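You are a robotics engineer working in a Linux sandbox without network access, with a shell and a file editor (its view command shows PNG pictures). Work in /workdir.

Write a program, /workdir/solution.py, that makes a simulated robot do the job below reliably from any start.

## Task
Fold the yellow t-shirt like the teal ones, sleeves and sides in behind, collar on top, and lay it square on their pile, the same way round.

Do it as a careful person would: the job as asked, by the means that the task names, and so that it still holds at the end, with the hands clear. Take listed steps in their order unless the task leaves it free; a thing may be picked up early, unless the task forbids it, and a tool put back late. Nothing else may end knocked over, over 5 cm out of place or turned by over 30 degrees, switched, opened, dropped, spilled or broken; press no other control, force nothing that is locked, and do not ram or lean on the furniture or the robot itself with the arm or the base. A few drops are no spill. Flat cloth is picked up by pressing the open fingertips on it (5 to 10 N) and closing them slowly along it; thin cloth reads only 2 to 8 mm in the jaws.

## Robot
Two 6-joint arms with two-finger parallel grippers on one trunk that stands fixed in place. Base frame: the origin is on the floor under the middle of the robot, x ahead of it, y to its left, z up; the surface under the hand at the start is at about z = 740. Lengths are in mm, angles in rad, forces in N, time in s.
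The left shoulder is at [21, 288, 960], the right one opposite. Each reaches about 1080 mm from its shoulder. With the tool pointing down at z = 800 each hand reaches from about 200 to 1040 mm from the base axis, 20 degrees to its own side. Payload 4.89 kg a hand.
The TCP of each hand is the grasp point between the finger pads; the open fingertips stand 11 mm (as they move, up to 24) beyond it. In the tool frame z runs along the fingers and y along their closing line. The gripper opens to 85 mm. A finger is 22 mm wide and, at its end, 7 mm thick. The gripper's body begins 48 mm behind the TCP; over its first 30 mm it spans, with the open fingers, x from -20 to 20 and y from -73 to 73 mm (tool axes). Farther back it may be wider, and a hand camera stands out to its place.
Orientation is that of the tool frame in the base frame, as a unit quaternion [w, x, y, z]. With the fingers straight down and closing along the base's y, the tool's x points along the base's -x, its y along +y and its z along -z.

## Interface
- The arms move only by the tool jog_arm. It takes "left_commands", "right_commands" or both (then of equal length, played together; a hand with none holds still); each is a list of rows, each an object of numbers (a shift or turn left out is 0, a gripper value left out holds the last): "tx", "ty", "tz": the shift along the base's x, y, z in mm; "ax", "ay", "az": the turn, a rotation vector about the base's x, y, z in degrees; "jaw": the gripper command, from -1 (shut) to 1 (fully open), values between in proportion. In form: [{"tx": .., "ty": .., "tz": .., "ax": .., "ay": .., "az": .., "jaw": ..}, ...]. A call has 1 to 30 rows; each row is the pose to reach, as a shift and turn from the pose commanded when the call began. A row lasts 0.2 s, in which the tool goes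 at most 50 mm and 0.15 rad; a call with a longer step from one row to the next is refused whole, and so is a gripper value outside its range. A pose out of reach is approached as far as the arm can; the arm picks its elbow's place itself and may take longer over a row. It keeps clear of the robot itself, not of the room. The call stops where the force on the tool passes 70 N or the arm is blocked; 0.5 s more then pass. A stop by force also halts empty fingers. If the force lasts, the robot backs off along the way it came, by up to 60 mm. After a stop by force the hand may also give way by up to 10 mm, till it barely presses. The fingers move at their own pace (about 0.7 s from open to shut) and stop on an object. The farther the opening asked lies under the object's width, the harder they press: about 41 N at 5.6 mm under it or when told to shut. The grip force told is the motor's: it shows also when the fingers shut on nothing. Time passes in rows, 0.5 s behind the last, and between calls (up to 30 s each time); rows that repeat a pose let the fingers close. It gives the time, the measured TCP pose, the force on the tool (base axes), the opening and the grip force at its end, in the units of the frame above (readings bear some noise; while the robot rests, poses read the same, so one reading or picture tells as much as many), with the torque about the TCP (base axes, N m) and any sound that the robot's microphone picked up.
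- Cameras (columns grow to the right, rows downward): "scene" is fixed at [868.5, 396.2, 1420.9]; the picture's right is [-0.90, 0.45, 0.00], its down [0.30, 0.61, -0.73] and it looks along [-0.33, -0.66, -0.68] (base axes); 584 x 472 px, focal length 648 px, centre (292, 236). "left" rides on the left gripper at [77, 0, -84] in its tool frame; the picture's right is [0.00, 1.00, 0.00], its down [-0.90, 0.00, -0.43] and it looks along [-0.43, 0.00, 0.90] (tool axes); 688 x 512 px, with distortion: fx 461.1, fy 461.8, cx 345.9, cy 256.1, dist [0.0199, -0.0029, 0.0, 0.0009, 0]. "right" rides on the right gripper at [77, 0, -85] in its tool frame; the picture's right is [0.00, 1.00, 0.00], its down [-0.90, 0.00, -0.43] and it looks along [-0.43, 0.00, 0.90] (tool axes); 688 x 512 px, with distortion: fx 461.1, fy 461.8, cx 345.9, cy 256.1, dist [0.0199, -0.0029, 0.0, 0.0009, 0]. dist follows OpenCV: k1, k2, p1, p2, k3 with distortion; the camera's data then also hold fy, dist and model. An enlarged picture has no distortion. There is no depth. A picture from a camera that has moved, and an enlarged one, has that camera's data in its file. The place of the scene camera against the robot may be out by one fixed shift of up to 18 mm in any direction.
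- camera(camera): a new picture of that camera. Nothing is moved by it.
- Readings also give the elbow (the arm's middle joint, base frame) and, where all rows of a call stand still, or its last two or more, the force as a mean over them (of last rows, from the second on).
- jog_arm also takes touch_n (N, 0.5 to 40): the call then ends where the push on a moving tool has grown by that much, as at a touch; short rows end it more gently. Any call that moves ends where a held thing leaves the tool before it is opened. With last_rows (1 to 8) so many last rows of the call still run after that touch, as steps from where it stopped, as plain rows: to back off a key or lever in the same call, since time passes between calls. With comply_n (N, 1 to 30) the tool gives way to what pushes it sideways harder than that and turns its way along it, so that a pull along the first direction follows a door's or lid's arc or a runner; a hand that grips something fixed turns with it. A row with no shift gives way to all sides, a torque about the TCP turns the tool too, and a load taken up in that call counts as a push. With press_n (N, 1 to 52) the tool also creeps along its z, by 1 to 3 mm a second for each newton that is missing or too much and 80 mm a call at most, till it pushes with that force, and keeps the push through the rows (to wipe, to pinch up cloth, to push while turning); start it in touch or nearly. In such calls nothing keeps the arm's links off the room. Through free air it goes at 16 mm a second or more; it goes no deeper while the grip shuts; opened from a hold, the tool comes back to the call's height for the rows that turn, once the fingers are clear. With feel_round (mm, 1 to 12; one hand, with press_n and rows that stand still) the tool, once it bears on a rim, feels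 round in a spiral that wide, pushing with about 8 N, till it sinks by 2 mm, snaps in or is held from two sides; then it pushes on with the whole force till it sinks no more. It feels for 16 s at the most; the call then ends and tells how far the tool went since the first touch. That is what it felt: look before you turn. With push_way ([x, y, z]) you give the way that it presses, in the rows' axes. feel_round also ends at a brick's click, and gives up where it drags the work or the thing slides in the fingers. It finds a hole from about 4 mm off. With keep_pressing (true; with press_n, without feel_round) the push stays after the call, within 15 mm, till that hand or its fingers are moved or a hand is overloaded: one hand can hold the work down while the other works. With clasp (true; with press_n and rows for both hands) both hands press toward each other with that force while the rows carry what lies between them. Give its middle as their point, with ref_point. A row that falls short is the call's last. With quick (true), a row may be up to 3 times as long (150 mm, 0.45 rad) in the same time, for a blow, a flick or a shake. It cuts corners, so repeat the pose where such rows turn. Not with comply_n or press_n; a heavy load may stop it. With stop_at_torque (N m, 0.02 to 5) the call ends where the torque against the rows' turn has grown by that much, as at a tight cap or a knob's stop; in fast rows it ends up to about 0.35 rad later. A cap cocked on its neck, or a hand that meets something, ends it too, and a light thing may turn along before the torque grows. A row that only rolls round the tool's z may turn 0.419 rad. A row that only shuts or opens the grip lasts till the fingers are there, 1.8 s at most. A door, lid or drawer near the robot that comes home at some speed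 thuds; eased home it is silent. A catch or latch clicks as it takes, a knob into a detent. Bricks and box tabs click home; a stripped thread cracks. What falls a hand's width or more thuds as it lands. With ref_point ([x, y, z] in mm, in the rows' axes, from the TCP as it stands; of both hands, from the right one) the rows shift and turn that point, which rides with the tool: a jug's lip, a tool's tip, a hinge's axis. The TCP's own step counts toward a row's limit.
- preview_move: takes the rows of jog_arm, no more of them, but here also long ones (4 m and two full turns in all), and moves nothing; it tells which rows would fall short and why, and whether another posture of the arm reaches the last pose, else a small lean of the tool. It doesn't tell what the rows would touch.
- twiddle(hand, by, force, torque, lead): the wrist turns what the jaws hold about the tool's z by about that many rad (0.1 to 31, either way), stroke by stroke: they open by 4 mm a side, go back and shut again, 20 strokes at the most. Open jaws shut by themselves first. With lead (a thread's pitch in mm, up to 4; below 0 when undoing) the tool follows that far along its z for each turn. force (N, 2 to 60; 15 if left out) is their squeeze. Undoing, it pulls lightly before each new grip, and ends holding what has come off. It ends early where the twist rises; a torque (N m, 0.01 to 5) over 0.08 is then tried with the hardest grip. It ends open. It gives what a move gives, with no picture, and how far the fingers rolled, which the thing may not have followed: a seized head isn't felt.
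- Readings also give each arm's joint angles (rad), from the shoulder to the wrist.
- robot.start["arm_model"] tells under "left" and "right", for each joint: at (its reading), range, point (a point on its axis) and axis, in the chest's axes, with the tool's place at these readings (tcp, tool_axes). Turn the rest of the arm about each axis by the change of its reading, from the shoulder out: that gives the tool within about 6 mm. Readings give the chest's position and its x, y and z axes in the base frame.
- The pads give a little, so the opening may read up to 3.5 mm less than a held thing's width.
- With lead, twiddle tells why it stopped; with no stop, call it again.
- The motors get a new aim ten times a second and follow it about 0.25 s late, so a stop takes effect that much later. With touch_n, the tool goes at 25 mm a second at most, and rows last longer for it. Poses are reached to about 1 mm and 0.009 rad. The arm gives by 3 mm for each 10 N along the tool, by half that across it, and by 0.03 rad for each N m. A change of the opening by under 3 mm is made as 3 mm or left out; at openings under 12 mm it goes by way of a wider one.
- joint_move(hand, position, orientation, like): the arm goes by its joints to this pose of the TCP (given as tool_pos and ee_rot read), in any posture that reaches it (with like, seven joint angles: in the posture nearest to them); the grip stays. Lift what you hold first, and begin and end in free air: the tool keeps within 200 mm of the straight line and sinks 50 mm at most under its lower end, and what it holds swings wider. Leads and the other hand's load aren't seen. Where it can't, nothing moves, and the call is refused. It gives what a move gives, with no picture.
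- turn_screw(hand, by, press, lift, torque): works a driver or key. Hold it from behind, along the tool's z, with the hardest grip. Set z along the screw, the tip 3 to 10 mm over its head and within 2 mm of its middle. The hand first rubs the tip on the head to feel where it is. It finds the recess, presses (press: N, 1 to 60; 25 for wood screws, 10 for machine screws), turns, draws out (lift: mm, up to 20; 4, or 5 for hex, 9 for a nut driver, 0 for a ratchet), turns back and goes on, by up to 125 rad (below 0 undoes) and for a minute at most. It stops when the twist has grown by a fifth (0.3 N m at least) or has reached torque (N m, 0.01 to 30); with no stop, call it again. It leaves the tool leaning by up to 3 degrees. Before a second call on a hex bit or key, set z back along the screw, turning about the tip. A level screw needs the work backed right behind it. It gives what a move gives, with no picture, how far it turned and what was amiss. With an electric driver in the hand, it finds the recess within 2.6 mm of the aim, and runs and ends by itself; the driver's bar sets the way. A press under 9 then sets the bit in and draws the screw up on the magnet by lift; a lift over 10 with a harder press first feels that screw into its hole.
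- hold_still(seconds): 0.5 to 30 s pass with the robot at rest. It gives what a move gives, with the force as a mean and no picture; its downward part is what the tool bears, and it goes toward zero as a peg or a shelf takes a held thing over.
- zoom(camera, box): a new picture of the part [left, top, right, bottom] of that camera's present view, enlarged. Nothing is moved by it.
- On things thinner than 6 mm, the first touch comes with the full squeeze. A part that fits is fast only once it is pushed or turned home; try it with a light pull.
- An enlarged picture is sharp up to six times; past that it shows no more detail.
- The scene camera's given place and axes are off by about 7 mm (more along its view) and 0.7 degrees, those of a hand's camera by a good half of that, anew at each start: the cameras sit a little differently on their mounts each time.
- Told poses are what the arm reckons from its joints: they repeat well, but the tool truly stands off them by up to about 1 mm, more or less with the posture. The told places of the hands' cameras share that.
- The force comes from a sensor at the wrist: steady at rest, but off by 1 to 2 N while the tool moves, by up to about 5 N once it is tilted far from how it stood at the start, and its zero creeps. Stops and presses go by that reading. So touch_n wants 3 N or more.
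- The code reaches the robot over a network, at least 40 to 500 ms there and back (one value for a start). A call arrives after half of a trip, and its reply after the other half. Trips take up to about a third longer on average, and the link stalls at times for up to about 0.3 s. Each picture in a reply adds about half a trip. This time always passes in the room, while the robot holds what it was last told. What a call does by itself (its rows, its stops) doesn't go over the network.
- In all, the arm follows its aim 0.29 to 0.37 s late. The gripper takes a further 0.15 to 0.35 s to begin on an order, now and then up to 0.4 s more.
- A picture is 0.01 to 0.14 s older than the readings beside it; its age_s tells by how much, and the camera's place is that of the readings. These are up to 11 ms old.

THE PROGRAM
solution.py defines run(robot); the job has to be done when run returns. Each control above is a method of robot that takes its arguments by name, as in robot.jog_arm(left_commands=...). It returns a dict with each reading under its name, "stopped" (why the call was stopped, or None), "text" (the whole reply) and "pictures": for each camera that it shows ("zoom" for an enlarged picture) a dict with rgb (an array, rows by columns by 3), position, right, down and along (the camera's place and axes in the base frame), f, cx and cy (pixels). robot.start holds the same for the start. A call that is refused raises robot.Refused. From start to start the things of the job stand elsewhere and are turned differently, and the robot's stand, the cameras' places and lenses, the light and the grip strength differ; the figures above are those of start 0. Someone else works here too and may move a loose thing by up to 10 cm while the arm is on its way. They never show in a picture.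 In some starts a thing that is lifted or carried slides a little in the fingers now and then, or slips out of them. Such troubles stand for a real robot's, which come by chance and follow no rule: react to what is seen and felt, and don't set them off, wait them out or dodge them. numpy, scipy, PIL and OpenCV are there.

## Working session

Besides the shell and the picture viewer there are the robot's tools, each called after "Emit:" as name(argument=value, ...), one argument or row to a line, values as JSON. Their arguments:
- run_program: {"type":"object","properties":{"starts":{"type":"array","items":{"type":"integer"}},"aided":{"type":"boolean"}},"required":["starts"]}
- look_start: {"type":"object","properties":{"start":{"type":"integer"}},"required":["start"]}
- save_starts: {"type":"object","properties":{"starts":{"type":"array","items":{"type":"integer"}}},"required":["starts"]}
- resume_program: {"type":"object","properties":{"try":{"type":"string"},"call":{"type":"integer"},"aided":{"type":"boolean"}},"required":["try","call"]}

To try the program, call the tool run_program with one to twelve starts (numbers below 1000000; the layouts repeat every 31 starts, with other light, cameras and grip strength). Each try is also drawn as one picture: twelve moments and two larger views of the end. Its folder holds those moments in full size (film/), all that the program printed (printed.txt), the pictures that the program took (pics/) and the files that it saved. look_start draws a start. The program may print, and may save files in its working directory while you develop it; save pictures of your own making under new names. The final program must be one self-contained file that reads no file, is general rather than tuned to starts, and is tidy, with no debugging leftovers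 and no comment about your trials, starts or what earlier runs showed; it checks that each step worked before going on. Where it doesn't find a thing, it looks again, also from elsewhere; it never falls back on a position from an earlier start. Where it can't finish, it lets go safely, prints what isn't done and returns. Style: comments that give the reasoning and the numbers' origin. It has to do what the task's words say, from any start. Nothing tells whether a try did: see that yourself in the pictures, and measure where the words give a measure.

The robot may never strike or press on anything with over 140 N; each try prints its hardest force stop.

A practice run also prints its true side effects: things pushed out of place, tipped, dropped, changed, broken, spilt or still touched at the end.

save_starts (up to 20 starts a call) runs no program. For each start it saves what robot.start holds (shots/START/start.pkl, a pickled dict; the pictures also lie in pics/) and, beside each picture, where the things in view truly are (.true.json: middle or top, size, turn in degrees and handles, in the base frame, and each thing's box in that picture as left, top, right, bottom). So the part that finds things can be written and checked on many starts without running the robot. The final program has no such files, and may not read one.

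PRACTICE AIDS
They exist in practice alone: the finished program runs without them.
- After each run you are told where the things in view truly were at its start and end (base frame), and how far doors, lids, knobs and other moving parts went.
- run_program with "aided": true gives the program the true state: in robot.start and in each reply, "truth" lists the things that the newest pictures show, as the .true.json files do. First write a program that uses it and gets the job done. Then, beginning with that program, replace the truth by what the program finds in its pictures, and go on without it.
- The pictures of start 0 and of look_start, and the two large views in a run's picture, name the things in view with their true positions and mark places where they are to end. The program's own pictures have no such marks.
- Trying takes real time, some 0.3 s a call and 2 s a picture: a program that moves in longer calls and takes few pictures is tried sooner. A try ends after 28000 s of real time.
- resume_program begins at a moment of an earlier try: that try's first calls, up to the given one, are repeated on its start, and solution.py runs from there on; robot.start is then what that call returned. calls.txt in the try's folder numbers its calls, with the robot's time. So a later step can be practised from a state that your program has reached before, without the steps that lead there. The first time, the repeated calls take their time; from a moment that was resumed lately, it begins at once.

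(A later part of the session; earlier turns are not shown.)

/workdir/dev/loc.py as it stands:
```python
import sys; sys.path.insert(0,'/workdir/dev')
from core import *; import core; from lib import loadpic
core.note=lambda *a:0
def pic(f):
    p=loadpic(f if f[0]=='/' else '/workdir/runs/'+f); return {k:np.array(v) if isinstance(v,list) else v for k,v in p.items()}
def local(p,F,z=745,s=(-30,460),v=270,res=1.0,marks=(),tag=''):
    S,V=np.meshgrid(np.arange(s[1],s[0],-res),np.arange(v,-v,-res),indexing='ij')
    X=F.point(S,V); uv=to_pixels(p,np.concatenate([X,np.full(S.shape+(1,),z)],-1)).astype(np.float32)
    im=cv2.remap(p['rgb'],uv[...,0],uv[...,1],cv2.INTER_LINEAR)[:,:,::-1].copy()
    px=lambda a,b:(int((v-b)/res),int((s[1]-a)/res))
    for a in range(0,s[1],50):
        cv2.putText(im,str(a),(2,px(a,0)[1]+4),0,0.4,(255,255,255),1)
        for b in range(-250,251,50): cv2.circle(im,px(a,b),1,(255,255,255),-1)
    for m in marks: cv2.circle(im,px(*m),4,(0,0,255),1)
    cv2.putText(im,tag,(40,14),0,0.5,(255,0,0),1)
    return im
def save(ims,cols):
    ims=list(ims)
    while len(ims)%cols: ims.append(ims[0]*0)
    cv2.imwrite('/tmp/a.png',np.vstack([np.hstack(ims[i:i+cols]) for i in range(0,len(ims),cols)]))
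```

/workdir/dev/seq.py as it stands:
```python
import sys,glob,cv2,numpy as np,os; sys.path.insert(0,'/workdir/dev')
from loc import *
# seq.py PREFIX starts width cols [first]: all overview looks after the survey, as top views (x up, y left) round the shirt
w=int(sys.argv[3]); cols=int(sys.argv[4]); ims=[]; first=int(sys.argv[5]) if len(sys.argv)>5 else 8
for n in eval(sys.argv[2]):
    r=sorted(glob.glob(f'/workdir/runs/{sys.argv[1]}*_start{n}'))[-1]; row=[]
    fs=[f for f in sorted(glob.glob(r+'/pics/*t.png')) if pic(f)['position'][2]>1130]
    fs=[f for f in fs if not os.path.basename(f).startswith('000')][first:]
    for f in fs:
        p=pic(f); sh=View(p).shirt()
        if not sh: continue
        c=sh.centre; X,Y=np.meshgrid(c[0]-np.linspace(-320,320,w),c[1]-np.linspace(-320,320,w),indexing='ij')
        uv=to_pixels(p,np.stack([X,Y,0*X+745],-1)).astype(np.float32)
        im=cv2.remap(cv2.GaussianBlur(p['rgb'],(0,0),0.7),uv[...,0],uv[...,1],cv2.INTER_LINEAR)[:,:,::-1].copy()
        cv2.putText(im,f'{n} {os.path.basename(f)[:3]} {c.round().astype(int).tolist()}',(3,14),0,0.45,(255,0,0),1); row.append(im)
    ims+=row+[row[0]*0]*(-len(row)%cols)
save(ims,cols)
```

```bash
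cd /workdir; python dev/res.py "021*" 6; for r in runs/021*; do echo == $r; grep -v "jog" $r/log.txt | grep -E "^(\{|way|preview|SETBACK|RESULT|FAULTS|OPEN|SPREAD|FETCH|swap|Trace)" | cut -c1-230 | sed 's/\[{.name.*//' ; done | head -230
```

```text
== runs/021_start0
{'once': 1, 'steps': 18, 'redo': 1}
OPEN [array([ 870.17, -192.41]), array([787.73,   6.49])]
way 6 24
SPREAD [563. -55. 740.   2. 267.   0.] face up True
way 6 7
way 12 13
preview left hand would fall short: row 7, 8 (row 7: joint 6 at its end (1 is at the shoulder); short by 8.0 mm and 0.45 rad; another posture of the arm reaches the last pose)
preview left hand would fall short: row 7, 8, 9, 10 (row 7: joint 6 at its end (1 is at the shoulder); short by 8.0 mm and 0.45 rad; another posture of the arm reaches the last pose)
preview left hand would fall short: row 10, 11, 12, 13, 14 (row 10: joint 6 at its end (1 is at the shoulder); short by 8.0 mm and 0.45 rad; another posture of the arm reaches the last pose)
preview left hand would fall short: row 9, 10 (row 9: joint 6 at its end (1 is at the shoulder); short by 8.0 mm and 0.45 rad; another posture of the arm reaches the last pose)
preview left hand would fall short: row 10, 11 (row 10: joint 6 at its end (1 is at the shoulder); short by 8.0 mm and 0.45 rad; another posture of the arm reaches the last pose)
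preview left hand would fall short: row 10, 11 (row 10: joint 6 at its end (1 is at the shoulder); short by 8.0 mm and 0.45 rad; another posture of the arm reaches the last pose)
preview left hand would fall short: row 7, 8 (row 7: joint 6 at its end (1 is at the shoulder); short by 8.0 mm and 0.45 rad; another posture of the arm reaches the last pose)
preview left hand would fall short: row 7, 8, 9, 10 (row 7: joint 6 at its end (1 is at the shoulder); short by 8.0 mm and 0.45 rad; another posture of the arm reaches the last pose)
preview left hand would fall short: row 10, 11, 12, 13, 14 (row 10: joint 6 at its end (1 is at the shoulder); short by 8.0 mm and 0.45 rad; another posture of the arm reaches the last pose)
preview left hand would fall short: row 9, 10 (row 9: joint 6 at its end (1 is at the shoulder); short by 8.0 mm and 0.45 rad; another posture of the arm reaches the last pose)
preview left hand would fall short: row 10, 11 (row 10: joint 6 at its end (1 is at the shoulder); short by 8.0 mm and 0.45 rad; another posture of the arm reaches the last pose)
preview left hand would fall short: row 10, 11 (row 10: joint 6 at its end (1 is at the shoulder); short by 8.0 mm and 0.45 rad; another posture of the arm reaches the last pose)
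preview left hand would fall short: row 7, 8 (row 7: joint 6 at its end (1 is at the shoulder); short by 4.0 mm and 0.27 rad; another posture of the arm reaches the last pose)
preview left hand would fall short: row 7, 8, 9, 10 (row 7: joint 6 at its end (1 is at the shoulder); short by 4.0 mm and 0.27 rad; another posture of the arm reaches the last pose)
preview left hand would fall short: row 9, 10, 11, 12, 13 (row 9: joint 6 at its end (1 is at the shoulder); short by 4.0 mm and 0.27 rad; another posture of the arm reaches the last pose)
preview left hand would fall short: row 9, 10 (row 9: joint 6 at its end (1 is at the shoulder); short by 4.0 mm and 0.27 rad; another posture of the arm reaches the last pose)
preview left hand would fall short: row 10, 11 (row 10: joint 6 at its end (1 is at the shoulder); short by 4.0 mm and 0.27 rad; another posture of the arm reaches the last pose)
preview left hand would fall short: row 9, 10 (row 9: joint 6 at its end (1 is at the shoulder); short by 4.0 mm and 0.27 rad; another posture of the arm reaches the last pose)
preview left hand would fall short: row 7, 8 (row 7: joint 6 at its end (1 is at the shoulder); short by 5.0 mm and 0.27 rad; another posture of the arm reaches the last pose)
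preview left hand would fall short: row 7, 8, 9, 10 (row 7: joint 6 at its end (1 is at the shoulder); short by 5.0 mm and 0.27 rad; another posture of the arm reaches the last pose)
preview left hand would fall short: row 9, 10, 11, 12, 13 (row 9: joint 6 at its end (1 is at the shoulder); short by 5.0 mm and 0.27 rad; another posture of the arm reaches the last pose)
preview left hand would fall short: row 9, 10 (row 9: joint 6 at its end (1 is at the shoulder); short by 5.0 mm and 0.27 rad; another posture of the arm reaches the last pose)
preview left hand would fall short: row 10, 11 (row 10: joint 6 at its end (1 is at the shoulder); short by 5.0 mm and 0.27 rad; another posture of the arm reaches the last pose)
preview left hand would fall short: row 9, 10 (row 9: joint 6 at its end (1 is at the shoulder); short by 5.0 mm and 0.27 rad; another posture of the arm reaches the last pose)
way 5 10
preview left hand would fall short: row 7, 8 (row 7: joint 6 at its end (1 is at the shoulder); short by 61.0 mm and 3.21 rad; another posture of the arm reaches the last pose)
preview left hand would fall short: row 7, 8, 9, 10 (row 7: joint 6 at its end (1 is at the shoulder); short by 61.0 mm and 3.21 rad; another posture of the arm reaches the last pose)
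preview left hand would fall short: row 9, 10, 11, 12 (row 9: joint 6 at its end (1 is at the shoulder); short by 61.0 mm and 3.21 rad; another posture of the arm reaches the last pose)
preview left hand would fall short: row 9, 10 (row 9: joint 6 at its end (1 is at the shoulder); short by 61.0 mm and 3.21 rad; another posture of the arm reaches the last pose)
preview left hand would fall short: row 7, 8, 9, 10, 11 (row 7: joint 6 at its end (1 is at the shoulder); short by 61.0 mm and 3.21 rad; another posture of the arm reaches the last pose)
preview left hand would fall short: row 7, 8, 9, 10 (row 7: joint 6 at its end (1 is at the shoulder); short by 61.0 mm and 3.21 rad; another posture of the arm reaches the last pose)
preview left hand would fall short: row 7, 8 (row 7: joint 6 at its end (1 is at the shoulder); short by 63.0 mm and 3.21 rad; another posture of the arm reaches the last pose)
preview left hand would fall short: row 7, 8, 9, 10 (row 7: joint 6 at its end (1 is at the shoulder); short by 63.0 mm and 3.21 rad; another posture of the arm reaches the last pose)
preview left hand would fall short: row 9, 10, 11, 12 (row 9: joint 6 at its end (1 is at the shoulder); short by 63.0 mm and 3.21 rad; another posture of the arm reaches the last pose)
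preview left hand would fall short: row 9, 10 (row 9: joint 6 at its end (1 is at the shoulder); short by 63.0 mm and 3.21 rad; another posture of the arm reaches the last pose)
preview left hand would fall short: row 7, 8, 9, 10, 11 (row 7: joint 6 at its end (1 is at the shoulder); short by 63.0 mm and 3.21 rad; another posture of the arm reaches the last pose)
preview left hand would fall short: row 7, 8, 9, 10 (row 7: joint 6 at its end (1 is at the shoulder); short by 63.0 mm and 3.21 rad; another posture of the arm reaches the last pose)
preview left hand would fall short: row 7, 8 (row 7: joint 6 at its end (1 is at the shoulder); short by 76.0 mm and 3.17 rad; another posture of the arm reaches the last pose)
preview left hand would fall short: row 7, 8, 9, 10 (row 7: joint 6 at its end (1 is at the shoulder); short by 76.0 mm and 3.17 rad; another posture of the arm reaches the last pose)
preview left hand would fall short: row 9, 10 (row 9: joint 6 at its end (1 is at the shoulder); short by 76.0 mm and 3.17 rad; another posture of the arm reaches the last pose)
preview left hand would fall short: row 7, 8, 9, 10, 11 (row 7: joint 6 at its end (1 is at the shoulder); short by 76.0 mm and 3.17 rad; another posture of the arm reaches the last pose)
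preview left hand would fall short: row 7, 8, 9, 10, 11 (row 7: joint 6 at its end (1 is at the shoulder); short by 76.0 mm and 3.17 rad; another posture of the arm reaches the last pose)
preview left hand would fall short: row 10, 11, 12, 13, 14 (row 10: joint 6 at its end (1 is at the shoulder); short by 76.0 mm and 3.17 rad; another posture of the arm reaches the last pose)
preview left hand would fall short: row 7, 8 (row 7: joint 6 at its end (1 is at the shoulder); short by 74.0 mm and 3.17 rad; another posture of the arm reaches the last pose)
preview left hand would fall short: row 7, 8, 9, 10 (row 7: joint 6 at its end (1 is at the shoulder); short by 74.0 mm and 3.17 rad; another posture of the arm reaches the last pose)
preview left hand would fall short: row 10, 11, 12, 13, 14 (row 10: joint 6 at its end (1 is at the shoulder); short by 74.0 mm and 3.17 rad; another posture of the arm reaches the last pose)
preview left hand would fall short: row 9, 10 (row 9: joint 6 at its end (1 is at the shoulder); short by 74.0 mm and 3.17 rad; another posture of the arm reaches the last pose)right hand would fall short: row 2, 3, 4, 5, 6, 7, 8,
preview left hand would fall short: row 7, 8, 9, 10, 11 (row 7: joint 6 at its end (1 is at the shoulder); short by 74.0 mm and 3.17 rad; another posture of the arm reaches the last pose)
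preview left hand would fall short: row 7, 8, 9, 10, 11 (row 7: joint 6 at its end (1 is at the shoulder); short by 74.0 mm and 3.17 rad; another posture of the arm reaches the last pose)
way 12 9
way 6 11
way 2 12
RESULT [-16. 209.] [[87.0, 89.0, 89.0, 90.0, 92.0, 94.0, 95.0, 96.0, 97.0, 98.0, 99.0, 99.0], [94.0, 90.0, 91.0, 92.0, 94.0, 95.0, 95.0, 95.0, 96.0, 96.0, 95.0, 92.0]] [-11. -14.   0.  -0.   5.   2.] size -3 0 6 print 2716.89 teal
FAULTS [] 
FETCH
SETBACK a pinch took no cloth
way 0 2
RESULT [-13. 209.] [[88.0, 89.0, 87.0, 88.0, 90.0, 92.0, 93.0, 93.0, 93.0, 93.0, 95.0, 95.0], [94.0, 90.0, 91.0, 93.0, 94.0, 95.0, 95.0, 96.0, 96.0, 96.0, 94.0, 90.0]] [ -8. -14.  -2.  -0.   0.   1.] size -6 -2 1 print 2724.51 tea
FAULTS [] 
== runs/021_start12
{'once': 1, 'steps': 13, 'sstep': 85}
OPEN [array([ 670.46, -305.59 ]), array([611.64, -95.48])]
SPREAD [ 525. -232.  740.   -9.  272.    0.] face up True
preview left hand would fall short: row 7, 8 (row 7: joint 6 at its end (1 is at the shoulder); short by 16.0 mm and 0.61 rad; another posture of the arm reaches the last pose)
preview left hand would fall short: row 7, 8, 9, 10 (row 7: joint 6 at its end (1 is at the shoulder); short by 16.0 mm and 0.61 rad; another posture of the arm reaches the last pose)
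preview left hand would fall short: row 9, 10, 11, 12 (row 9: joint 6 at its end (1 is at the shoulder); short by 16.0 mm and 0.61 rad; another posture of the arm reaches the last pose)
preview left hand would fall short: row 9, 10 (row 9: joint 6 at its end (1 is at the shoulder); short by 16.0 mm and 0.61 rad; another posture of the arm reaches the last pose)
preview left hand would fall short: row 10, 11 (row 10: joint 6 at its end (1 is at the shoulder); short by 16.0 mm and 0.61 rad; another posture of the arm reaches the last pose)
preview left hand would fall short: row 9, 10 (row 9: joint 6 at its end (1 is at the shoulder); short by 16.0 mm and 0.61 rad; another posture of the arm reaches the last pose)
preview left hand would fall short: row 7, 8 (row 7: joint 6 at its end (1 is at the shoulder); short by 11.0 mm and 0.45 rad; another posture of the arm reaches the last pose)
preview left hand would fall short: row 7, 8, 9, 10 (row 7: joint 6 at its end (1 is at the shoulder); short by 11.0 mm and 0.45 rad; another posture of the arm reaches the last pose)
preview left hand would fall short: row 9, 10, 11, 12 (row 9: joint 6 at its end (1 is at the shoulder); short by 11.0 mm and 0.45 rad; another posture of the arm reaches the last pose)
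preview left hand would fall short: row 9, 10 (row 9: joint 6 at its end (1 is at the shoulder); short by 11.0 mm and 0.45 rad; another posture of the arm reaches the last pose)
preview left hand would fall short: row 10, 11 (row 10: joint 6 at its end (1 is at the shoulder); short by 11.0 mm and 0.45 rad; another posture of the arm reaches the last pose)
preview left hand would fall short: row 9, 10 (row 9: joint 6 at its end (1 is at the shoulder); short by 11.0 mm and 0.45 rad; another posture of the arm reaches the last pose)
preview left hand would fall short: row 7, 8 (row 7: joint 6 at its end (1 is at the shoulder); short by 11.0 mm and 0.45 rad; another posture of the arm reaches the last pose)
preview left hand would fall short: row 7, 8, 9, 10 (row 7: joint 6 at its end (1 is at the shoulder); short by 11.0 mm and 0.45 rad; another posture of the arm reaches the last pose)
preview left hand would fall short: row 9, 10, 11, 12 (row 9: joint 6 at its end (1 is at the shoulder); short by 11.0 mm and 0.45 rad; another posture of the arm reaches the last pose)
preview left hand would fall short: row 9, 10 (row 9: joint 6 at its end (1 is at the shoulder); short by 11.0 mm and 0.45 rad; another posture of the arm reaches the last pose)
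preview left hand would fall short: row 10, 11 (row 10: joint 6 at its end (1 is at the shoulder); short by 11.0 mm and 0.45 rad; another posture of the arm reaches the last pose)
preview left hand would fall short: row 9, 10 (row 9: joint 6 at its end (1 is at the shoulder); short by 11.0 mm and 0.45 rad; another posture of the arm reaches the last pose)
preview left hand would fall short: row 7, 8 (row 7: joint 6 at its end (1 is at the shoulder); short by 16.0 mm and 0.61 rad; another posture of the arm reaches the last pose)
preview left hand would fall short: row 7, 8, 9, 10 (row 7: joint 6 at its end (1 is at the shoulder); short by 16.0 mm and 0.61 rad; another posture of the arm reaches the last pose)
preview left hand would fall short: row 9, 10, 11, 12 (row 9: joint 6 at its end (1 is at the shoulder); short by 16.0 mm and 0.61 rad; another posture of the arm reaches the last pose)
preview left hand would fall short: row 9, 10 (row 9: joint 6 at its end (1 is at the shoulder); short by 16.0 mm and 0.61 rad; another posture of the arm reaches the last pose)
preview left hand would fall short: row 10, 11 (row 10: joint 6 at its end (1 is at the shoulder); short by 16.0 mm and 0.61 rad; another posture of the arm reaches the last pose)
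preview left hand would fall short: row 9, 10 (row 9: joint 6 at its end (1 is at the shoulder); short by 16.0 mm and 0.61 rad; another posture of the arm reaches the last pose)
way 6 9
way 1 9
way 6 10
RESULT [ -7. 214.] [[90.0, 90.0, 91.0, 92.0, 95.0, 98.0, 100.0, 102.0, 104.0, 106.0, 108.0, 108.0], [87.0, 86.0, 82.0, 86.0, 88.0, 89.0, 89.0, 90.0, 91.0, 92.0, 92.0, 92.0]] [ -2. -10.   4.  -6.  13.  -3.] size -7 -1 10 print 2578
FAULTS [] 
== runs/021_start15
{'once': 1, 'steps': 13, 'sstep': 85, 'lstep': 70}
OPEN [array([842.33, 201.12]), array([744.41, 393.30 ])]
way 6 13
SPREAD [468. -38. 740.   2. 272.   0.] face up True
way 6 19
way 1 7
preview right hand would fall short: row 7 (row 7: joint 6 at its end (1 is at the shoulder); short by 63.0 mm and 3.78 rad; another posture of the arm reaches the last pose)
preview right hand would fall short: row 9 (row 9: joint 6 at its end (1 is at the shoulder); short by 63.0 mm and 3.78 rad; another posture of the arm reaches the last pose)
preview right hand would fall short: row 7 (row 7: joint 6 at its end (1 is at the shoulder); short by 63.0 mm and 3.78 rad; another posture of the arm reaches the last pose)
< truncated lines 111-130 >
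...); short by 27.0 mm and 0.83 rad; another posture of the arm reaches the last pose)
preview left hand would fall short: row 10, 11 (row 10: joint 6 at its end (1 is at the shoulder); short by 22.0 mm and 0.83 rad; another posture of the arm reaches the last pose)
preview left hand would fall short: row 9, 10 (row 9: joint 6 at its end (1 is at the shoulder); short by 22.0 mm and 0.83 rad; another posture of the arm reaches the last pose)
preview left hand would fall short: row 6, 7 (row 6: joint 6 at its end (1 is at the shoulder); short by 28.0 mm and 0.83 rad; another posture of the arm reaches the last pose)
preview left hand would fall short: row 6, 7, 8, 9 (row 6: joint 6 at its end (1 is at the shoulder); short by 28.0 mm and 0.83 rad; another posture of the arm reaches the last pose)
preview left hand would fall short: row 8, 9, 10, 11 (row 8: joint 6 at its end (1 is at the shoulder); short by 28.0 mm and 0.83 rad; another posture of the arm reaches the last pose)
preview left hand would fall short: row 8, 9 (row 8: joint 6 at its end (1 is at the shoulder); short by 28.0 mm and 0.83 rad; another posture of the arm reaches the last pose)
preview left hand would fall short: row 10, 11 (row 10: joint 6 at its end (1 is at the shoulder); short by 23.0 mm and 0.83 rad; another posture of the arm reaches the last pose)
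preview left hand would fall short: row 9, 10 (row 9: joint 6 at its end (1 is at the shoulder); short by 23.0 mm and 0.83 rad; another posture of the arm reaches the last pose)
preview left hand would fall short: row 6, 7 (row 6: joint 6 at its end (1 is at the shoulder); short by 18.0 mm and 0.69 rad; another posture of the arm reaches the last pose)
preview left hand would fall short: row 6, 7, 8, 9 (row 6: joint 6 at its end (1 is at the shoulder); short by 18.0 mm and 0.69 rad; another posture of the arm reaches the last pose)
preview left hand would fall short: row 7, 8, 9, 10 (row 7: joint 6 at its end (1 is at the shoulder); short by 18.0 mm and 0.69 rad; another posture of the arm reaches the last pose)
preview left hand would fall short: row 8, 9 (row 8: joint 6 at its end (1 is at the shoulder); short by 18.0 mm and 0.69 rad; another posture of the arm reaches the last pose)
preview left hand would fall short: row 10, 11 (row 10: joint 6 at its end (1 is at the shoulder); short by 15.0 mm and 0.69 rad; another posture of the arm reaches the last pose)
preview left hand would fall short: row 8, 9 (row 8: joint 6 at its end (1 is at the shoulder); short by 15.0 mm and 0.69 rad; another posture of the arm reaches the last pose)
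preview left hand would fall short: row 6, 7 (row 6: joint 6 at its end (1 is at the shoulder); short by 19.0 mm and 0.69 rad; another posture of the arm reaches the last pose)
preview left hand would fall short: row 6, 7, 8, 9 (row 6: joint 6 at its end (1 is at the shoulder); short by 19.0 mm and 0.69 rad; another posture of the arm reaches the last pose)
preview left hand would fall short: row 7, 8, 9, 10 (row 7: joint 6 at its end (1 is at the shoulder); short by 19.0 mm and 0.69 rad; another posture of the arm reaches the last pose)
preview left hand would fall short: row 8, 9 (row 8: joint 6 at its end (1 is at the shoulder); short by 19.0 mm and 0.69 rad; another posture of the arm reaches the last pose)
preview left hand would fall short: row 10, 11 (row 10: joint 6 at its end (1 is at the shoulder); short by 16.0 mm and 0.69 rad; another posture of the arm reaches the last pose)
preview left hand would fall short: row 8, 9 (row 8: joint 6 at its end (1 is at the shoulder); short by 16.0 mm and 0.69 rad; another posture of the arm reaches the last pose)
preview left hand would fall short: row 6, 7, 8, 9 (row 6: joint 6 at its end (1 is at the shoulder); short by 27.0 mm and 0.83 rad; another posture of the arm reaches the last pose)
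way 6 4
preview right hand would fall short: row 6, 7 (row 6: joint 6 at its end (1 is at the shoulder); short by 16.0 mm and 1.20 rad; another posture of the arm reaches the last pose)
preview right hand would fall short: row 10, 11 (row 10: joint 6 at its end (1 is at the shoulder); short by 16.0 mm and 1.20 rad; another posture of the arm reaches the last pose)
preview right hand would fall short: row 11, 12 (row 11: joint 6 at its end (1 is at the shoulder); short by 26.0 mm and 1.25 rad; another posture of the arm reaches the last pose)
preview right hand would fall short: row 6, 7, 8, 9, 10, 11 (row 6: joint 6 at its end (1 is at the shoulder); short by 16.0 mm and 1.20 rad; another posture of the arm reaches the last pose)
preview right hand would fall short: row 7, 8, 9, 10, 11, 12 (row 7: joint 6 at its end (1 is at the shoulder); short by 16.0 mm and 1.20 rad; another posture of the arm reaches the last pose)
preview right hand would fall short: row 8, 9 (row 8: joint 6 at its end (1 is at the shoulder); short by 18.0 mm and 1.23 rad; another posture of the arm reaches the last pose)
preview right hand would fall short: row 6, 7 (row 6: joint 6 at its end (1 is at the shoulder); short by 19.0 mm and 1.20 rad; another posture of the arm reaches the last pose)
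preview right hand would fall short: row 10, 11 (row 10: joint 6 at its end (1 is at the shoulder); short by 19.0 mm and 1.20 rad; another posture of the arm reaches the last pose)
preview right hand would fall short: row 11, 12 (row 11: joint 6 at its end (1 is at the shoulder); short by 29.0 mm and 1.25 rad; another posture of the arm reaches the last pose)
preview right hand would fall short: row 6, 7, 8, 9, 10, 11 (row 6: joint 6 at its end (1 is at the shoulder); short by 19.0 mm and 1.20 rad; another posture of the arm reaches the last pose)
preview right hand would fall short: row 7, 8, 9, 10, 11, 12 (row 7: joint 6 at its end (1 is at the shoulder); short by 19.0 mm and 1.20 rad; another posture of the arm reaches the last pose)
preview right hand would fall short: row 8, 9 (row 8: joint 6 at its end (1 is at the shoulder); short by 20.0 mm and 1.23 rad; another posture of the arm reaches the last pose)
preview right hand would fall short: row 6, 7 (row 6: joint 6 at its end (1 is at the shoulder); short by 16.0 mm and 1.34 rad; another posture of the arm reaches the last pose)
preview right hand would fall short: row 10, 11 (row 10: joint 6 at its end (1 is at the shoulder); short by 16.0 mm and 1.34 rad; another posture of the arm reaches the last pose)
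preview right hand would fall short: row 11, 12 (row 11: joint 6 at its end (1 is at the shoulder); short by 23.0 mm and 1.39 rad; another posture of the arm reaches the last pose)
preview right hand would fall short: row 6, 7, 8, 9, 10, 11 (row 6: joint 6 at its end (1 is at the shoulder); short by 16.0 mm and 1.34 rad; another posture of the arm reaches the last pose)
preview right hand would fall short: row 7, 8, 9, 10, 11, 12 (row 7: joint 6 at its end (1 is at the shoulder); short by 16.0 mm and 1.34 rad; another posture of the arm reaches the last pose)
preview right hand would fall short: row 8, 9 (row 8: joint 6 at its end (1 is at the shoulder); short by 16.0 mm and 1.37 rad; another posture of the arm reaches the last pose)
preview right hand would fall short: row 6, 7 (row 6: joint 6 at its end (1 is at the shoulder); short by 20.0 mm and 1.34 rad; another posture of the arm reaches the last pose)
preview right hand would fall short: row 10, 11 (row 10: joint 6 at its end (1 is at the shoulder); short by 20.0 mm and 1.34 rad; another posture of the arm reaches the last pose)
preview right hand would fall short: row 11, 12 (row 11: joint 6 at its end (1 is at the shoulder); short by 27.0 mm and 1.39 rad; another posture of the arm reaches the last pose)
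preview right hand would fall short: row 6, 7, 8, 9, 10, 11 (row 6: joint 6 at its end (1 is at the shoulder); short by 20.0 mm and 1.34 rad; another posture of the arm reaches the last pose)
preview right hand would fall short: row 7, 8, 9, 10, 11, 12 (row 7: joint 6 at its end (1 is at the shoulder); short by 20.0 mm and 1.34 rad; another posture of the arm reaches the last pose)
preview right hand would fall short: row 8, 9 (row 8: joint 6 at its end (1 is at the shoulder); short by 19.0 mm and 1.37 rad; another posture of the arm reaches the last pose)
way 1 9
RESULT [  0. 230.] [[87.0, 87.0, 93.0, 94.0, 95.0, 97.0, 99.0, 101.0, 102.0, 103.0, 103.0, 101.0], [86.0, 85.0, 81.0, 80.0, 80.0, 81.0, 81.0, 81.0, 88.0, 96.0, 92.0, 78.0]] [  5.   6.   3. -13.   9.   1.] size 0 -10 9 print 2749.4
FAULTS ['something sticks out'] 
== runs/021_start2
{'once': 1, 'steps': 13, 'sstep': 85, 'lstep': 70}
OPEN [array([ 821.15, -206.37]), array([690.58, -33.90])]
way 4 18
way 12 20
SPREAD [439. -48. 740.   2. 278.   0.] face up True
preview left hand would fall short: row 6, 7 (row 6: joint 6 at its end (1 is at the shoulder); short by 16.0 mm and 0.62 rad; another posture of the arm reaches the last pose)
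preview left hand would fall short: row 6, 7, 8, 9 (row 6: joint 6 at its end (1 is at the shoulder); short by 16.0 mm and 0.62 rad; another posture of the arm reaches the last pose)
preview left hand would fall short: row 8, 9, 10, 11, 12 (row 8: joint 6 at its end (1 is at the shoulder); short by 16.0 mm and 0.62 rad; another posture of the arm reaches the last pose)
preview left hand would fall short: row 8, 9 (row 8: joint 6 at its end (1 is at the shoulder); short by 16.0 mm and 0.62 rad; another posture of the arm reaches the last pose)
preview left hand would fall short: row 9, 10 (row 9: joint 6 at its end (1 is at the shoulder); short by 16.0 mm and 0.62 rad; another posture of the arm reaches the last pose)
preview left hand would fall short: row 8, 9 (row 8: joint 6 at its end (1 is at the shoulder); short by 16.0 mm and 0.62 rad; another posture of the arm reaches the last pose)
preview left hand would fall short: row 6, 7 (row 6: joint 6 at its end (1 is at the shoulder); short by 17.0 mm and 0.62 rad; another posture of the arm reaches the last pose)
preview left hand would fall short: row 6, 7, 8, 9 (row 6: joint 6 at its end (1 is at the shoulder); short by 17.0 mm and 0.62 rad; another posture of the arm reaches the last pose)
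preview left hand would fall short: row 8, 9, 10, 11, 12 (row 8: joint 6 at its end (1 is at the shoulder); short by 17.0 mm and 0.62 rad; another posture of the arm reaches the last pose)
preview left hand would fall short: row 8, 9 (row 8: joint 6 at its end (1 is at the shoulder); short by 17.0 mm and 0.62 rad; another posture of the arm reaches the last pose)
preview left hand would fall short: row 9, 10 (row 9: joint 6 at its end (1 is at the shoulder); short by 17.0 mm and 0.62 rad; another posture of the arm reaches the last pose)
preview left hand would fall short: row 8, 9 (row 8: joint 6 at its end (1 is at the shoulder); short by 17.0 mm and 0.62 rad; another posture of the arm reaches the last pose)
preview left hand would fall short: row 6, 7 (row 6: joint 6 at its end (1 is at the shoulder); short by 10.0 mm and 0.45 rad; another posture of the arm reaches the last pose)
preview left hand would fall short: row 6, 7, 8, 9 (row 6: joint 6 at its end (1 is at the shoulder); short by 10.0 mm and 0.45 rad; another posture of the arm reaches the last pose)
preview left hand would fall short: row 8, 9, 10, 11 (row 8: joint 6 at its end (1 is at the shoulder); short by 10.0 mm and 0.45 rad; another posture of the arm reaches the last pose)
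preview left hand would fall short: row 8, 9 (row 8: joint 6 at its end (1 is at the shoulder); short by 10.0 mm and 0.45 rad; another posture of the arm reaches the last pose)
preview left hand would fall short: row 9, 10 (row 9: joint 6 at its end (1 is at the shoulder); short by 10.0 mm and 0.45 rad; another posture of the arm reaches the last pose)
preview left hand would fall short: row 8, 9 (row 8: joint 6 at its end (1 is at the shoulder); short by 10.0 mm and 0.45 rad; another posture of the arm reaches the last pose)
preview left hand would fall short: row 6, 7 (row 6: joint 6 at its end (1 is at the shoulder); short by 11.0 mm and 0.45 rad; another posture of the arm reaches the last pose)
preview left hand would fall short: row 6, 7, 8, 9 (row 6: joint 6 at its end (1 is at the shoulder); short by 11.0 mm and 0.45 rad; another posture of the arm reaches the last pose)
preview left hand would fall short: row 8, 9, 10, 11, 12 (row 8: joint 6 at its end (1 is at the shoulder); short by 11.0 mm and 0.45 rad; another posture of the arm reaches the last pose)
preview left hand would fall short: row 8, 9 (row 8: joint 6 at its end (1 is at the shoulder); short by 11.0 mm and 0.45 rad; another posture of the arm reaches the last pose)
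preview left hand would fall short: row 9, 10 (row 9: joint 6 at its end (1 is at the shoulder); short by 11.0 mm and 0.45 rad; another posture of the arm reaches the last pose)
preview left hand would fall short: row 8, 9 (row 8: joint 6 at its end (1 is at the shoulder); short by 11.0 mm and 0.45 rad; another posture of the arm reaches the last pose)
way 1 6
way 12 6
way 6 9
way 6 9
way 2 13
RESULT [ -8. 218.] [[90.0, 91.0, 98.0, 100.0, 102.0, 106.0, 110.0, 113.0, 116.0, 117.0, 117.0, 106.0], [88.0, 87.0, 88.0, 89.0, 92.0, 96.0, 99.0, 102.0, 104.0, 106.0, 108.0, 106.0]] [-3. -7. 11.  2. 22. 12.] size -4 13 34 print 26
FAULTS ["its size differs from the pile's", "its edges are off the pile's", 'something sticks out'] 
== runs/021_start21
{'once': 1, 'steps': 13, 'sstep': 85, 'lstep': 70}
OPEN [array([783.17 , 309.72]), array([732.68, 521.53])]
way 6 12
SPREAD [465. -51. 740.  -2. 277.   0.] face up True
way 6 9
way 1 11
way 6 11
preview right hand would fall short: row 6, 7 (row 6: joint 6 at its end (1 is at the shoulder); short by 37.0 mm and 2.88 rad; another posture of the arm reaches the last pose)
preview right hand would fall short: row 9, 10 (row 9: joint 6 at its end (1 is at the shoulder); short by 37.0 mm and 2.88 rad; another posture of the arm reaches the last pose)
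preview right hand would fall short: row 7 (row 7: joint 6 at its end (1 is at the shoulder); short by 69.0 mm and 3.71 rad; another posture of the arm reaches the last pose)
preview right hand would fall short: row 6, 7, 8, 9, 10 (row 6: joint 6 at its end (1 is at the shoulder); short by 37.0 mm and 2.88 rad; another posture of the arm reaches the last pose)
preview right hand would fall short: row 9, 10, 11 (row 9: joint 6 at its end (1 is at the shoulder); short by 37.0 mm and 2.88 rad; another posture of the arm reaches the last pose)
preview right hand would fall short: row 7 (row 7: joint 6 at its end (1 is at the shoulder); short by 69.0 mm and 3.71 rad; another posture of the arm reaches the last pose)
preview right hand would fall short: row 6, 7 (row 6: joint 6 at its end (1 is at the shoulder); short by 44.0 mm and 2.88 rad; another posture of the arm reaches the last pose)
```

View /tmp/a.png

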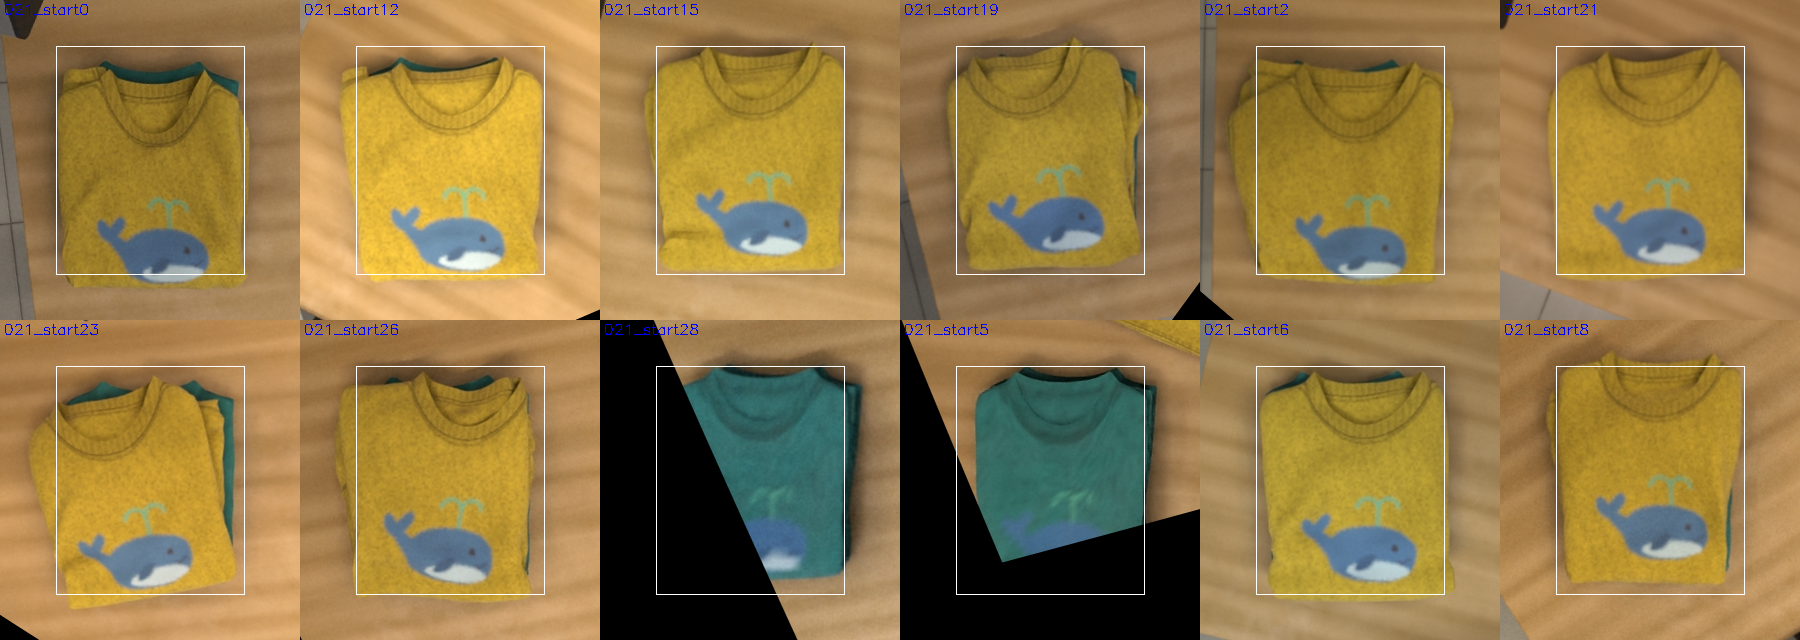

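```bash
cd /workdir; for n in 5 28 26; do r=runs/021_start$n; echo == $r; grep -E "^(SETBACK|RESULT|FAULTS|OPEN|SPREAD|FETCH|swap|Trace|plan|body|sleeves|frame|benches|stretch|held)" $r/log.txt | sed 's/\[{.name.*//; s/array//g; s/  */ /g' | cut -c1-200 ; done
```

```text
== runs/021_start5
benches (148, ([720., 40.]), 260.0) (166, ([700., 100.]), 270.0) (167, ([720., -20.]), 250.0) (189, ([760., 120.]), 260.0)
OPEN [([ 838.23 , -183.28]), ([696.95, -27.52])]
plan 94 14 {'left': [[697, -28, 740, -48, 0, 0], [248, -462, 754, -10, -20, -20]], 'right': [[838, -183, 740, -48, 0, 0], [686, -539, 754, -10, 0, 0]]}
stretch 210.95 444.74
held True
SPREAD [ 519. -251. 740. -9. 265. 0.] face up True
plan 241 9 {'left': [[650, -273, 740, -189, 8, -1], [578, 47, 754, -10, -3, -20]], 'right': [[388, -230, 740, -19, 0, 0], [856, -2, 754, 160, 10, -10]]}
held True
body [310. 311. 311. 311. 311. 311. 311. 311. 310. 310. 309. 308. 308. 307. 306. 305. 304.] ((-11.13), (392.48)) 126781.25
sleeves [(235.96), (213.80)]
frame [699.81 23.46] 260.34
plan 0 24 {'left': [[834, -24, 740, 80, 0, 0], [727, -6, 760, 80, 41, -7]], 'right': [[860, -290, 740, 80, 0, 0], [628, -250, 760, 80, 41, -7]]}
held True
plan 4 15 {'left': [[571, 21, 740, -100, 0, 0], [651, 7, 760, -100, -42, 0]], 'right': [[465, -231, 740, -100, 0, 0], [654, -263, 760, -100, -41, 7]]}
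held True
plan 128 17 {'right': [[746, 12, 740, -9, -16, 2], [696, -309, 766, -9, 0, 42]], 'left': [[634, 30, 740, -9, 16, -2], [583, -291, 766, -9, 10, 10]]}
held True
OPEN [([ 697.59 , -349.05]), ([ 590.90, -168.93])]
plan 81 14 {'left': [[591, -169, 740, -59, 0, 0], [248, -462, 754, -10, -20, -20]], 'right': [[698, -349, 740, -59, 0, 0], [686, -539, 754, -10, 0, 0]]}
stretch 210.80 315.40
held True
OPEN [([ 372.29, -359.05]), ([ 577.06, -510.89])]
plan 86 11 {'left': [[372, -359, 740, -217, 0, 0], [248, -462, 754, -190, -20, -20]], 'right': [[577, -511, 740, -37, 0, 0], [686, -539, 754, -10, 0, 0]]}
stretch 255.57 496.19
held True
body [283. 274. 267. 260. 263. 264. 259. 255. 250. 245. 238. 232. 227. 220. 215. 208. 201.] ((1.80), (323.17)) 72774.75
SPREAD [ 351. -372. 740. 221. 259. 0.] face up False
plan 316 -11 {'left': [[252, -456, 740, -139, 0, 0], [578, 47, 754, -182, -3, -15]], 'right': [[449, -287, 740, 41, -24, -21], [856, -2, 754, -10, 10, -10]]}
SETBACK a move fell short: out of reach
OPEN [([ 658.70, -516.05]), ([ 340.35, -328.66])]
plan 125 19 {'left': [[340, -329, 740, -210, 0, 0], [248, -462, 754, -190, -20, -20]], 'right': [[659, -516, 740, -30, 0, 0], [686, -539, 754, -10, 0, 0]]}
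stretch 369.56 433.28
held True
OPEN [([ 606.01, -376.23]), ([ 260.94, -459.58])]
plan 178 15 {'left': [[261, -460, 740, -166, -8, -2], [248, -462, 754, -190, -20, -20]], 'right': [[606, -376, 740, 14, -8, -2], [686, -539, 754, -10, 0, 0]]}
stretch 354.92 433.26
held True
OPEN [([ 427.56, -178.47]), ([ 645.23, -554.23])]
plan 112 19 {'left': [[428, -178, 740, -60, 0, 0], [248, -462, 754, -10, -20, -20]], 'right': [[645, -554, 740, -60, 0, 0], [686, -539, 754, -10, 0, 0]]}
stretch 433.51 498.34
held True
body [291. 296. 298. 299. 300. 301. 301. 301. 301. 303. 305. 306. 307. 308. 309. 310. 311.] ((-14.86), (279.06)) 95099.29
SPREAD [ 485. -252. 740. 170. 252. 0.] face up False
plan 114 25 {'left': [[361, -229, 740, -10, 0, 0], [581, 11, 754, -20, -7, -19]], 'right': [[608, -274, 740, -10, 0, 0], [846, -85, 754, -20, 0, -14]]}
held True
body [314. 313. 312. 312. 312. 312. 312. 312. 312. 311. 310. 309. 309. 308. 307. 307. 306.] ((0.50), (408.11)) 123228.72
sleeves [(190.54), (181.45)]
frame [726.25 -31.17] 249.31
plan 53 24 {'left': [[849, -103, 740, 89, 0, -24], [747, -65, 760, 89, 39, -15]], 'right': [[778, -376, 740, 69, 0, 0], [633, -321, 760, 69, 39, -15]]}
held True
== runs/021_start28
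benches (248, ([ 560., -120.]), 260.0) (261, ([800., -20.]), 240.0) (269, ([ 600., -160.]), 250.0) (271, ([ 720., -240.]), 190.0)
OPEN [([ 786.80 , -232.13]), ([653.15, -64.91 ])]
plan 51 10 {'left': [[653, -65, 740, -51, 0, 0], [268, -402, 754, -10, -10, -10]], 'right': [[787, -232, 740, -51, 0, 0], [706, -479, 754, -10, 0, 0]]}
stretch 214.10 472.27
held True
SPREAD [ 554. -201. 740. -11. 269. 0.] face up True
plan 49 18 {'left': [[687, -226, 740, -191, 0, 0], [678, -104, 754, -80, -20, -3]], 'right': [[422, -176, 740, -11, 0, 0], [727, -382, 754, 100, -20, -3]]}
held True
body [313. 314. 313. 314. 314. 313. 313. 314. 314. 315. 315. 317. 315. 316. 316. 316. 316.] ((-11.48), (402.82)) 135186.42
sleeves [(244.18), (229.30)]
frame [ 711.01 -242.17] 187.42
plan 96 17 {'right': [[705, -385, 740, 7, 0, 0], [691, -276, 760, 7, 5, -42]], 'left': [[450, -500, 740, -33, 27, -17], [417, -244, 760, -33, 5, -42]]}
held True
plan 42 24 {'right': [[670, -115, 740, 7, 0, 0], [682, -205, 760, 7, -5, 42]], 'left': [[397, -78, 740, -173, 0, 0], [426, -297, 760, -173, 0, 14]]}
held True
OPEN [([ 721.53, -164.30]), ([ 339.68, -333.14])]
plan 56 10 {'left': [[722, -164, 740, -156, 0, 0], [268, -402, 754, -10, -10, -10]], 'right': [[340, -333, 740, -156, -7, -3], [706, -479, 754, -10, 0, 0]]}
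stretch 419.30 498.62
held True
OPEN [([ 549.71, -271.98]), ([ 280.28, -410.78 ])]
plan 73 10 {'left': [[550, -272, 740, -153, 0, 0], [268, -402, 754, -10, -10, -10]], 'right': [[280, -411, 740, -153, -21, -11], [706, -479, 754, -10, 0, 0]]}
stretch 303.55 397.86
held True
OPEN [([ 471.37, -125.27]), ([ 654.70, -470.43 ])]
plan 51 10 {'left': [[471, -125, 740, -62, 0, 0], [268, -402, 754, -10, -10, -10]], 'right': [[655, -470, 740, -62, 0, 0], [706, -479, 754, -10, 0, 0]]}
stretch 390.74 472.15
held True
OPEN [([ 524.26 , -218.11]), ([ 681.35, -505.16])]
plan 51 10 {'left': [[524, -218, 740, -61, 0, 0], [268, -402, 754, -10, -10, -10]], 'right': [[681, -505, 740, -61, 0, 0], [706, -479, 754, -10, 0, 0]]}
stretch 327.13 417.45
held True
body [354. 351. 353. 353. 354. 354. 352. 350. 346. 343. 339. 335. 331. 327. 323. 318. 314.] ((-1.16), (350.74)) 101717.93
SPREAD [ 546. -447. 740. -8. 252. 0.] face up False
swap -20.68
OPEN [([ 623.23, -135.20]), ([ 327.49, -430.06])]
plan 70 6 {'left': [[623, -135, 740, -135, 0, 0], [268, -402, 754, -10, -10, -10]], 'right': [[327, -430, 740, -135, -11, -11], [706, -479, 754, -10, 0, 0]]}
stretch 418.13 491.27
held True
SPREAD [ 505. -173. 740. -8. 259. 0.] face up True
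plan 23 13 {'left': [[634, -192, 740, -188, 0, 0], [678, -104, 754, -80, -20, -3]], 'right': [[377, -155, 740, -8, 0, 0], [727, -382, 754, 100, -20, -3]]}
held False
OPEN [([ 728.51, -389.73]), ([ 333.87, -373.88])]
plan 101 7 {'left': [[334, -374, 740, -182, 0, 0], [268, -402, 754, -190, -10, -10]], 'right': [[729, -390, 740, -2, 0, 0], [706, -479, 754, -10, 0, 0]]}
stretch 395.31 476.66
held True
OPEN [([ 641.34, -174.99]), ([ 291.61, -413.98])]
plan 73 10 {'left': [[641, -175, 740, -146, 0, 0], [268, -402, 754, -10, -10, -10]], 'right': [[292, -414, 740, -146, -20, -14], [706, -479, 754, -10, 0, 0]]}
stretch 424.04 476.40
held True
SPREAD [ 569. -190. 740. -19. 264. 0.] face up True
plan 51 20 {'left': [[693, -234, 740, -199, 8, -3], [678, -104, 754, -80, -20, -3]], 'right': [[444, -146, 740, -19, 0, 0], [727, -382, 754, 100, -20, -3]]}
held True
== runs/021_start26
benches (480, ([860., 120.]), 250.0) (534, ([900., 80.]), 230.0) (614, ([840., 180.]), 260.0) (714, ([920., 140.]), 240.0)
OPEN [([909.49, 164.48]), ([702.48, 221.15 ])]
plan 146 -3 {'left': [[909, 164, 740, -40, 0, 0], [666, 157, 802, 115, 0, 0]], 'right': [[702, 221, 740, -15, 8, -2], [1006, -129, 754, 140, 28, 0]]}
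SETBACK a move fell short: out of reach
OPEN [([670.12, 70.83]), ([915.25, 189.93 ])]
plan 83 14 {'left': [[915, 190, 740, -154, 0, 0], [666, 157, 802, -40, 0, 0]], 'right': [[670, 71, 740, 26, 0, 0], [1006, -129, 754, 140, 28, 0]]}
SETBACK a pinch took no cloth
OPEN [([690.98, 85.41]), ([915.42, 188.30])]
plan 84 13 {'left': [[915, 188, 740, -155, 0, 0], [666, 157, 802, -40, 0, 0]], 'right': [[691, 85, 740, 25, 0, 0], [1006, -129, 754, 140, 28, 0]]}
stretch 248.20 378.70
held True
SPREAD [ 634. -121. 740. 127. 237. 0.] face up True
plan 190 13 {'left': [[563, -26, 740, -53, 0, 0], [721, 151, 754, -20, -7, -19]], 'right': [[704, -216, 740, -53, 0, 0], [986, 55, 754, -20, 30, 30]]}
held True
body [290. 294. 298. 300. 301. 301. 302. 303. 302. 302. 303. 305. 305. 304. 303. 301. 302.] ((-7.18), (387.52)) 116242.57
SPREAD [853. 88. 740. 159. 253. 0.] face up False
plan 355 13 {'left': [[735, 133, 740, -21, 7, -3], [721, 151, 754, -20, -7, -19]], 'right': [[971, 42, 740, 179, 40, -1], [986, 55, 754, 178, 30, 30]]}
held True
body [299. 302. 303. 305. 307. 308. 310. 310. 312. 312. 313. 313. 314. 316. 317. 318. 319.] ((2.35), (388.98)) 118980.72
sleeves [(189.21), (208.66)]
frame [849.72 123.39] 254.47
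plan 116 23 {'left': [[972, 59, 740, 114, 13, -29], [877, 86, 760, 114, 40, -11]], 'right': [[937, -191, 740, -106, 2, 8], [792, -151, 760, -106, 40, -11]]}
held True
plan 72 23 {'left': [[711, 137, 740, -106, 0, 0], [810, 110, 760, -106, -14, 0]], 'right': [[589, -85, 740, -106, 0, 0], [786, -140, 760, -106, -20, 20]]}
held True
plan 243 -1 {'right': [[870, 108, 740, 157, 22, -9], [802, -183, 766, 157, 10, 41]], 'left': [[790, 159, 740, -13, 31, -7], [708, -193, 766, -13, 14, 0]]}
held True
plan 76 19 {'left': [[732, -46, 757, -14, 26, -27], [420, 140, 804, -56, 25, 17]], 'right': [[867, -80, 757, 166, 11, -23], [498, 25, 804, 124, 25, 17]]}
held True
RESULT [ -8. 220.] [[89.0, 90.0, 89.0, 92.0, 94.0, 95.0, 99.0, 103.0, 105.0, 105.0, 105.0, 103.0], [85.0, 81.0, 83.0, 84.0, 84.0, 86.0, 87.0, 91.0, 91.0, 93.0, 91.0, 89.0]] [ -3. -6. 1. -10. 9. -3.] s
FAULTS [] 
```

```bash
cd /workdir; python dev/seq.py 021 "[5,28]" 250 7
```

```text
(no output)
```

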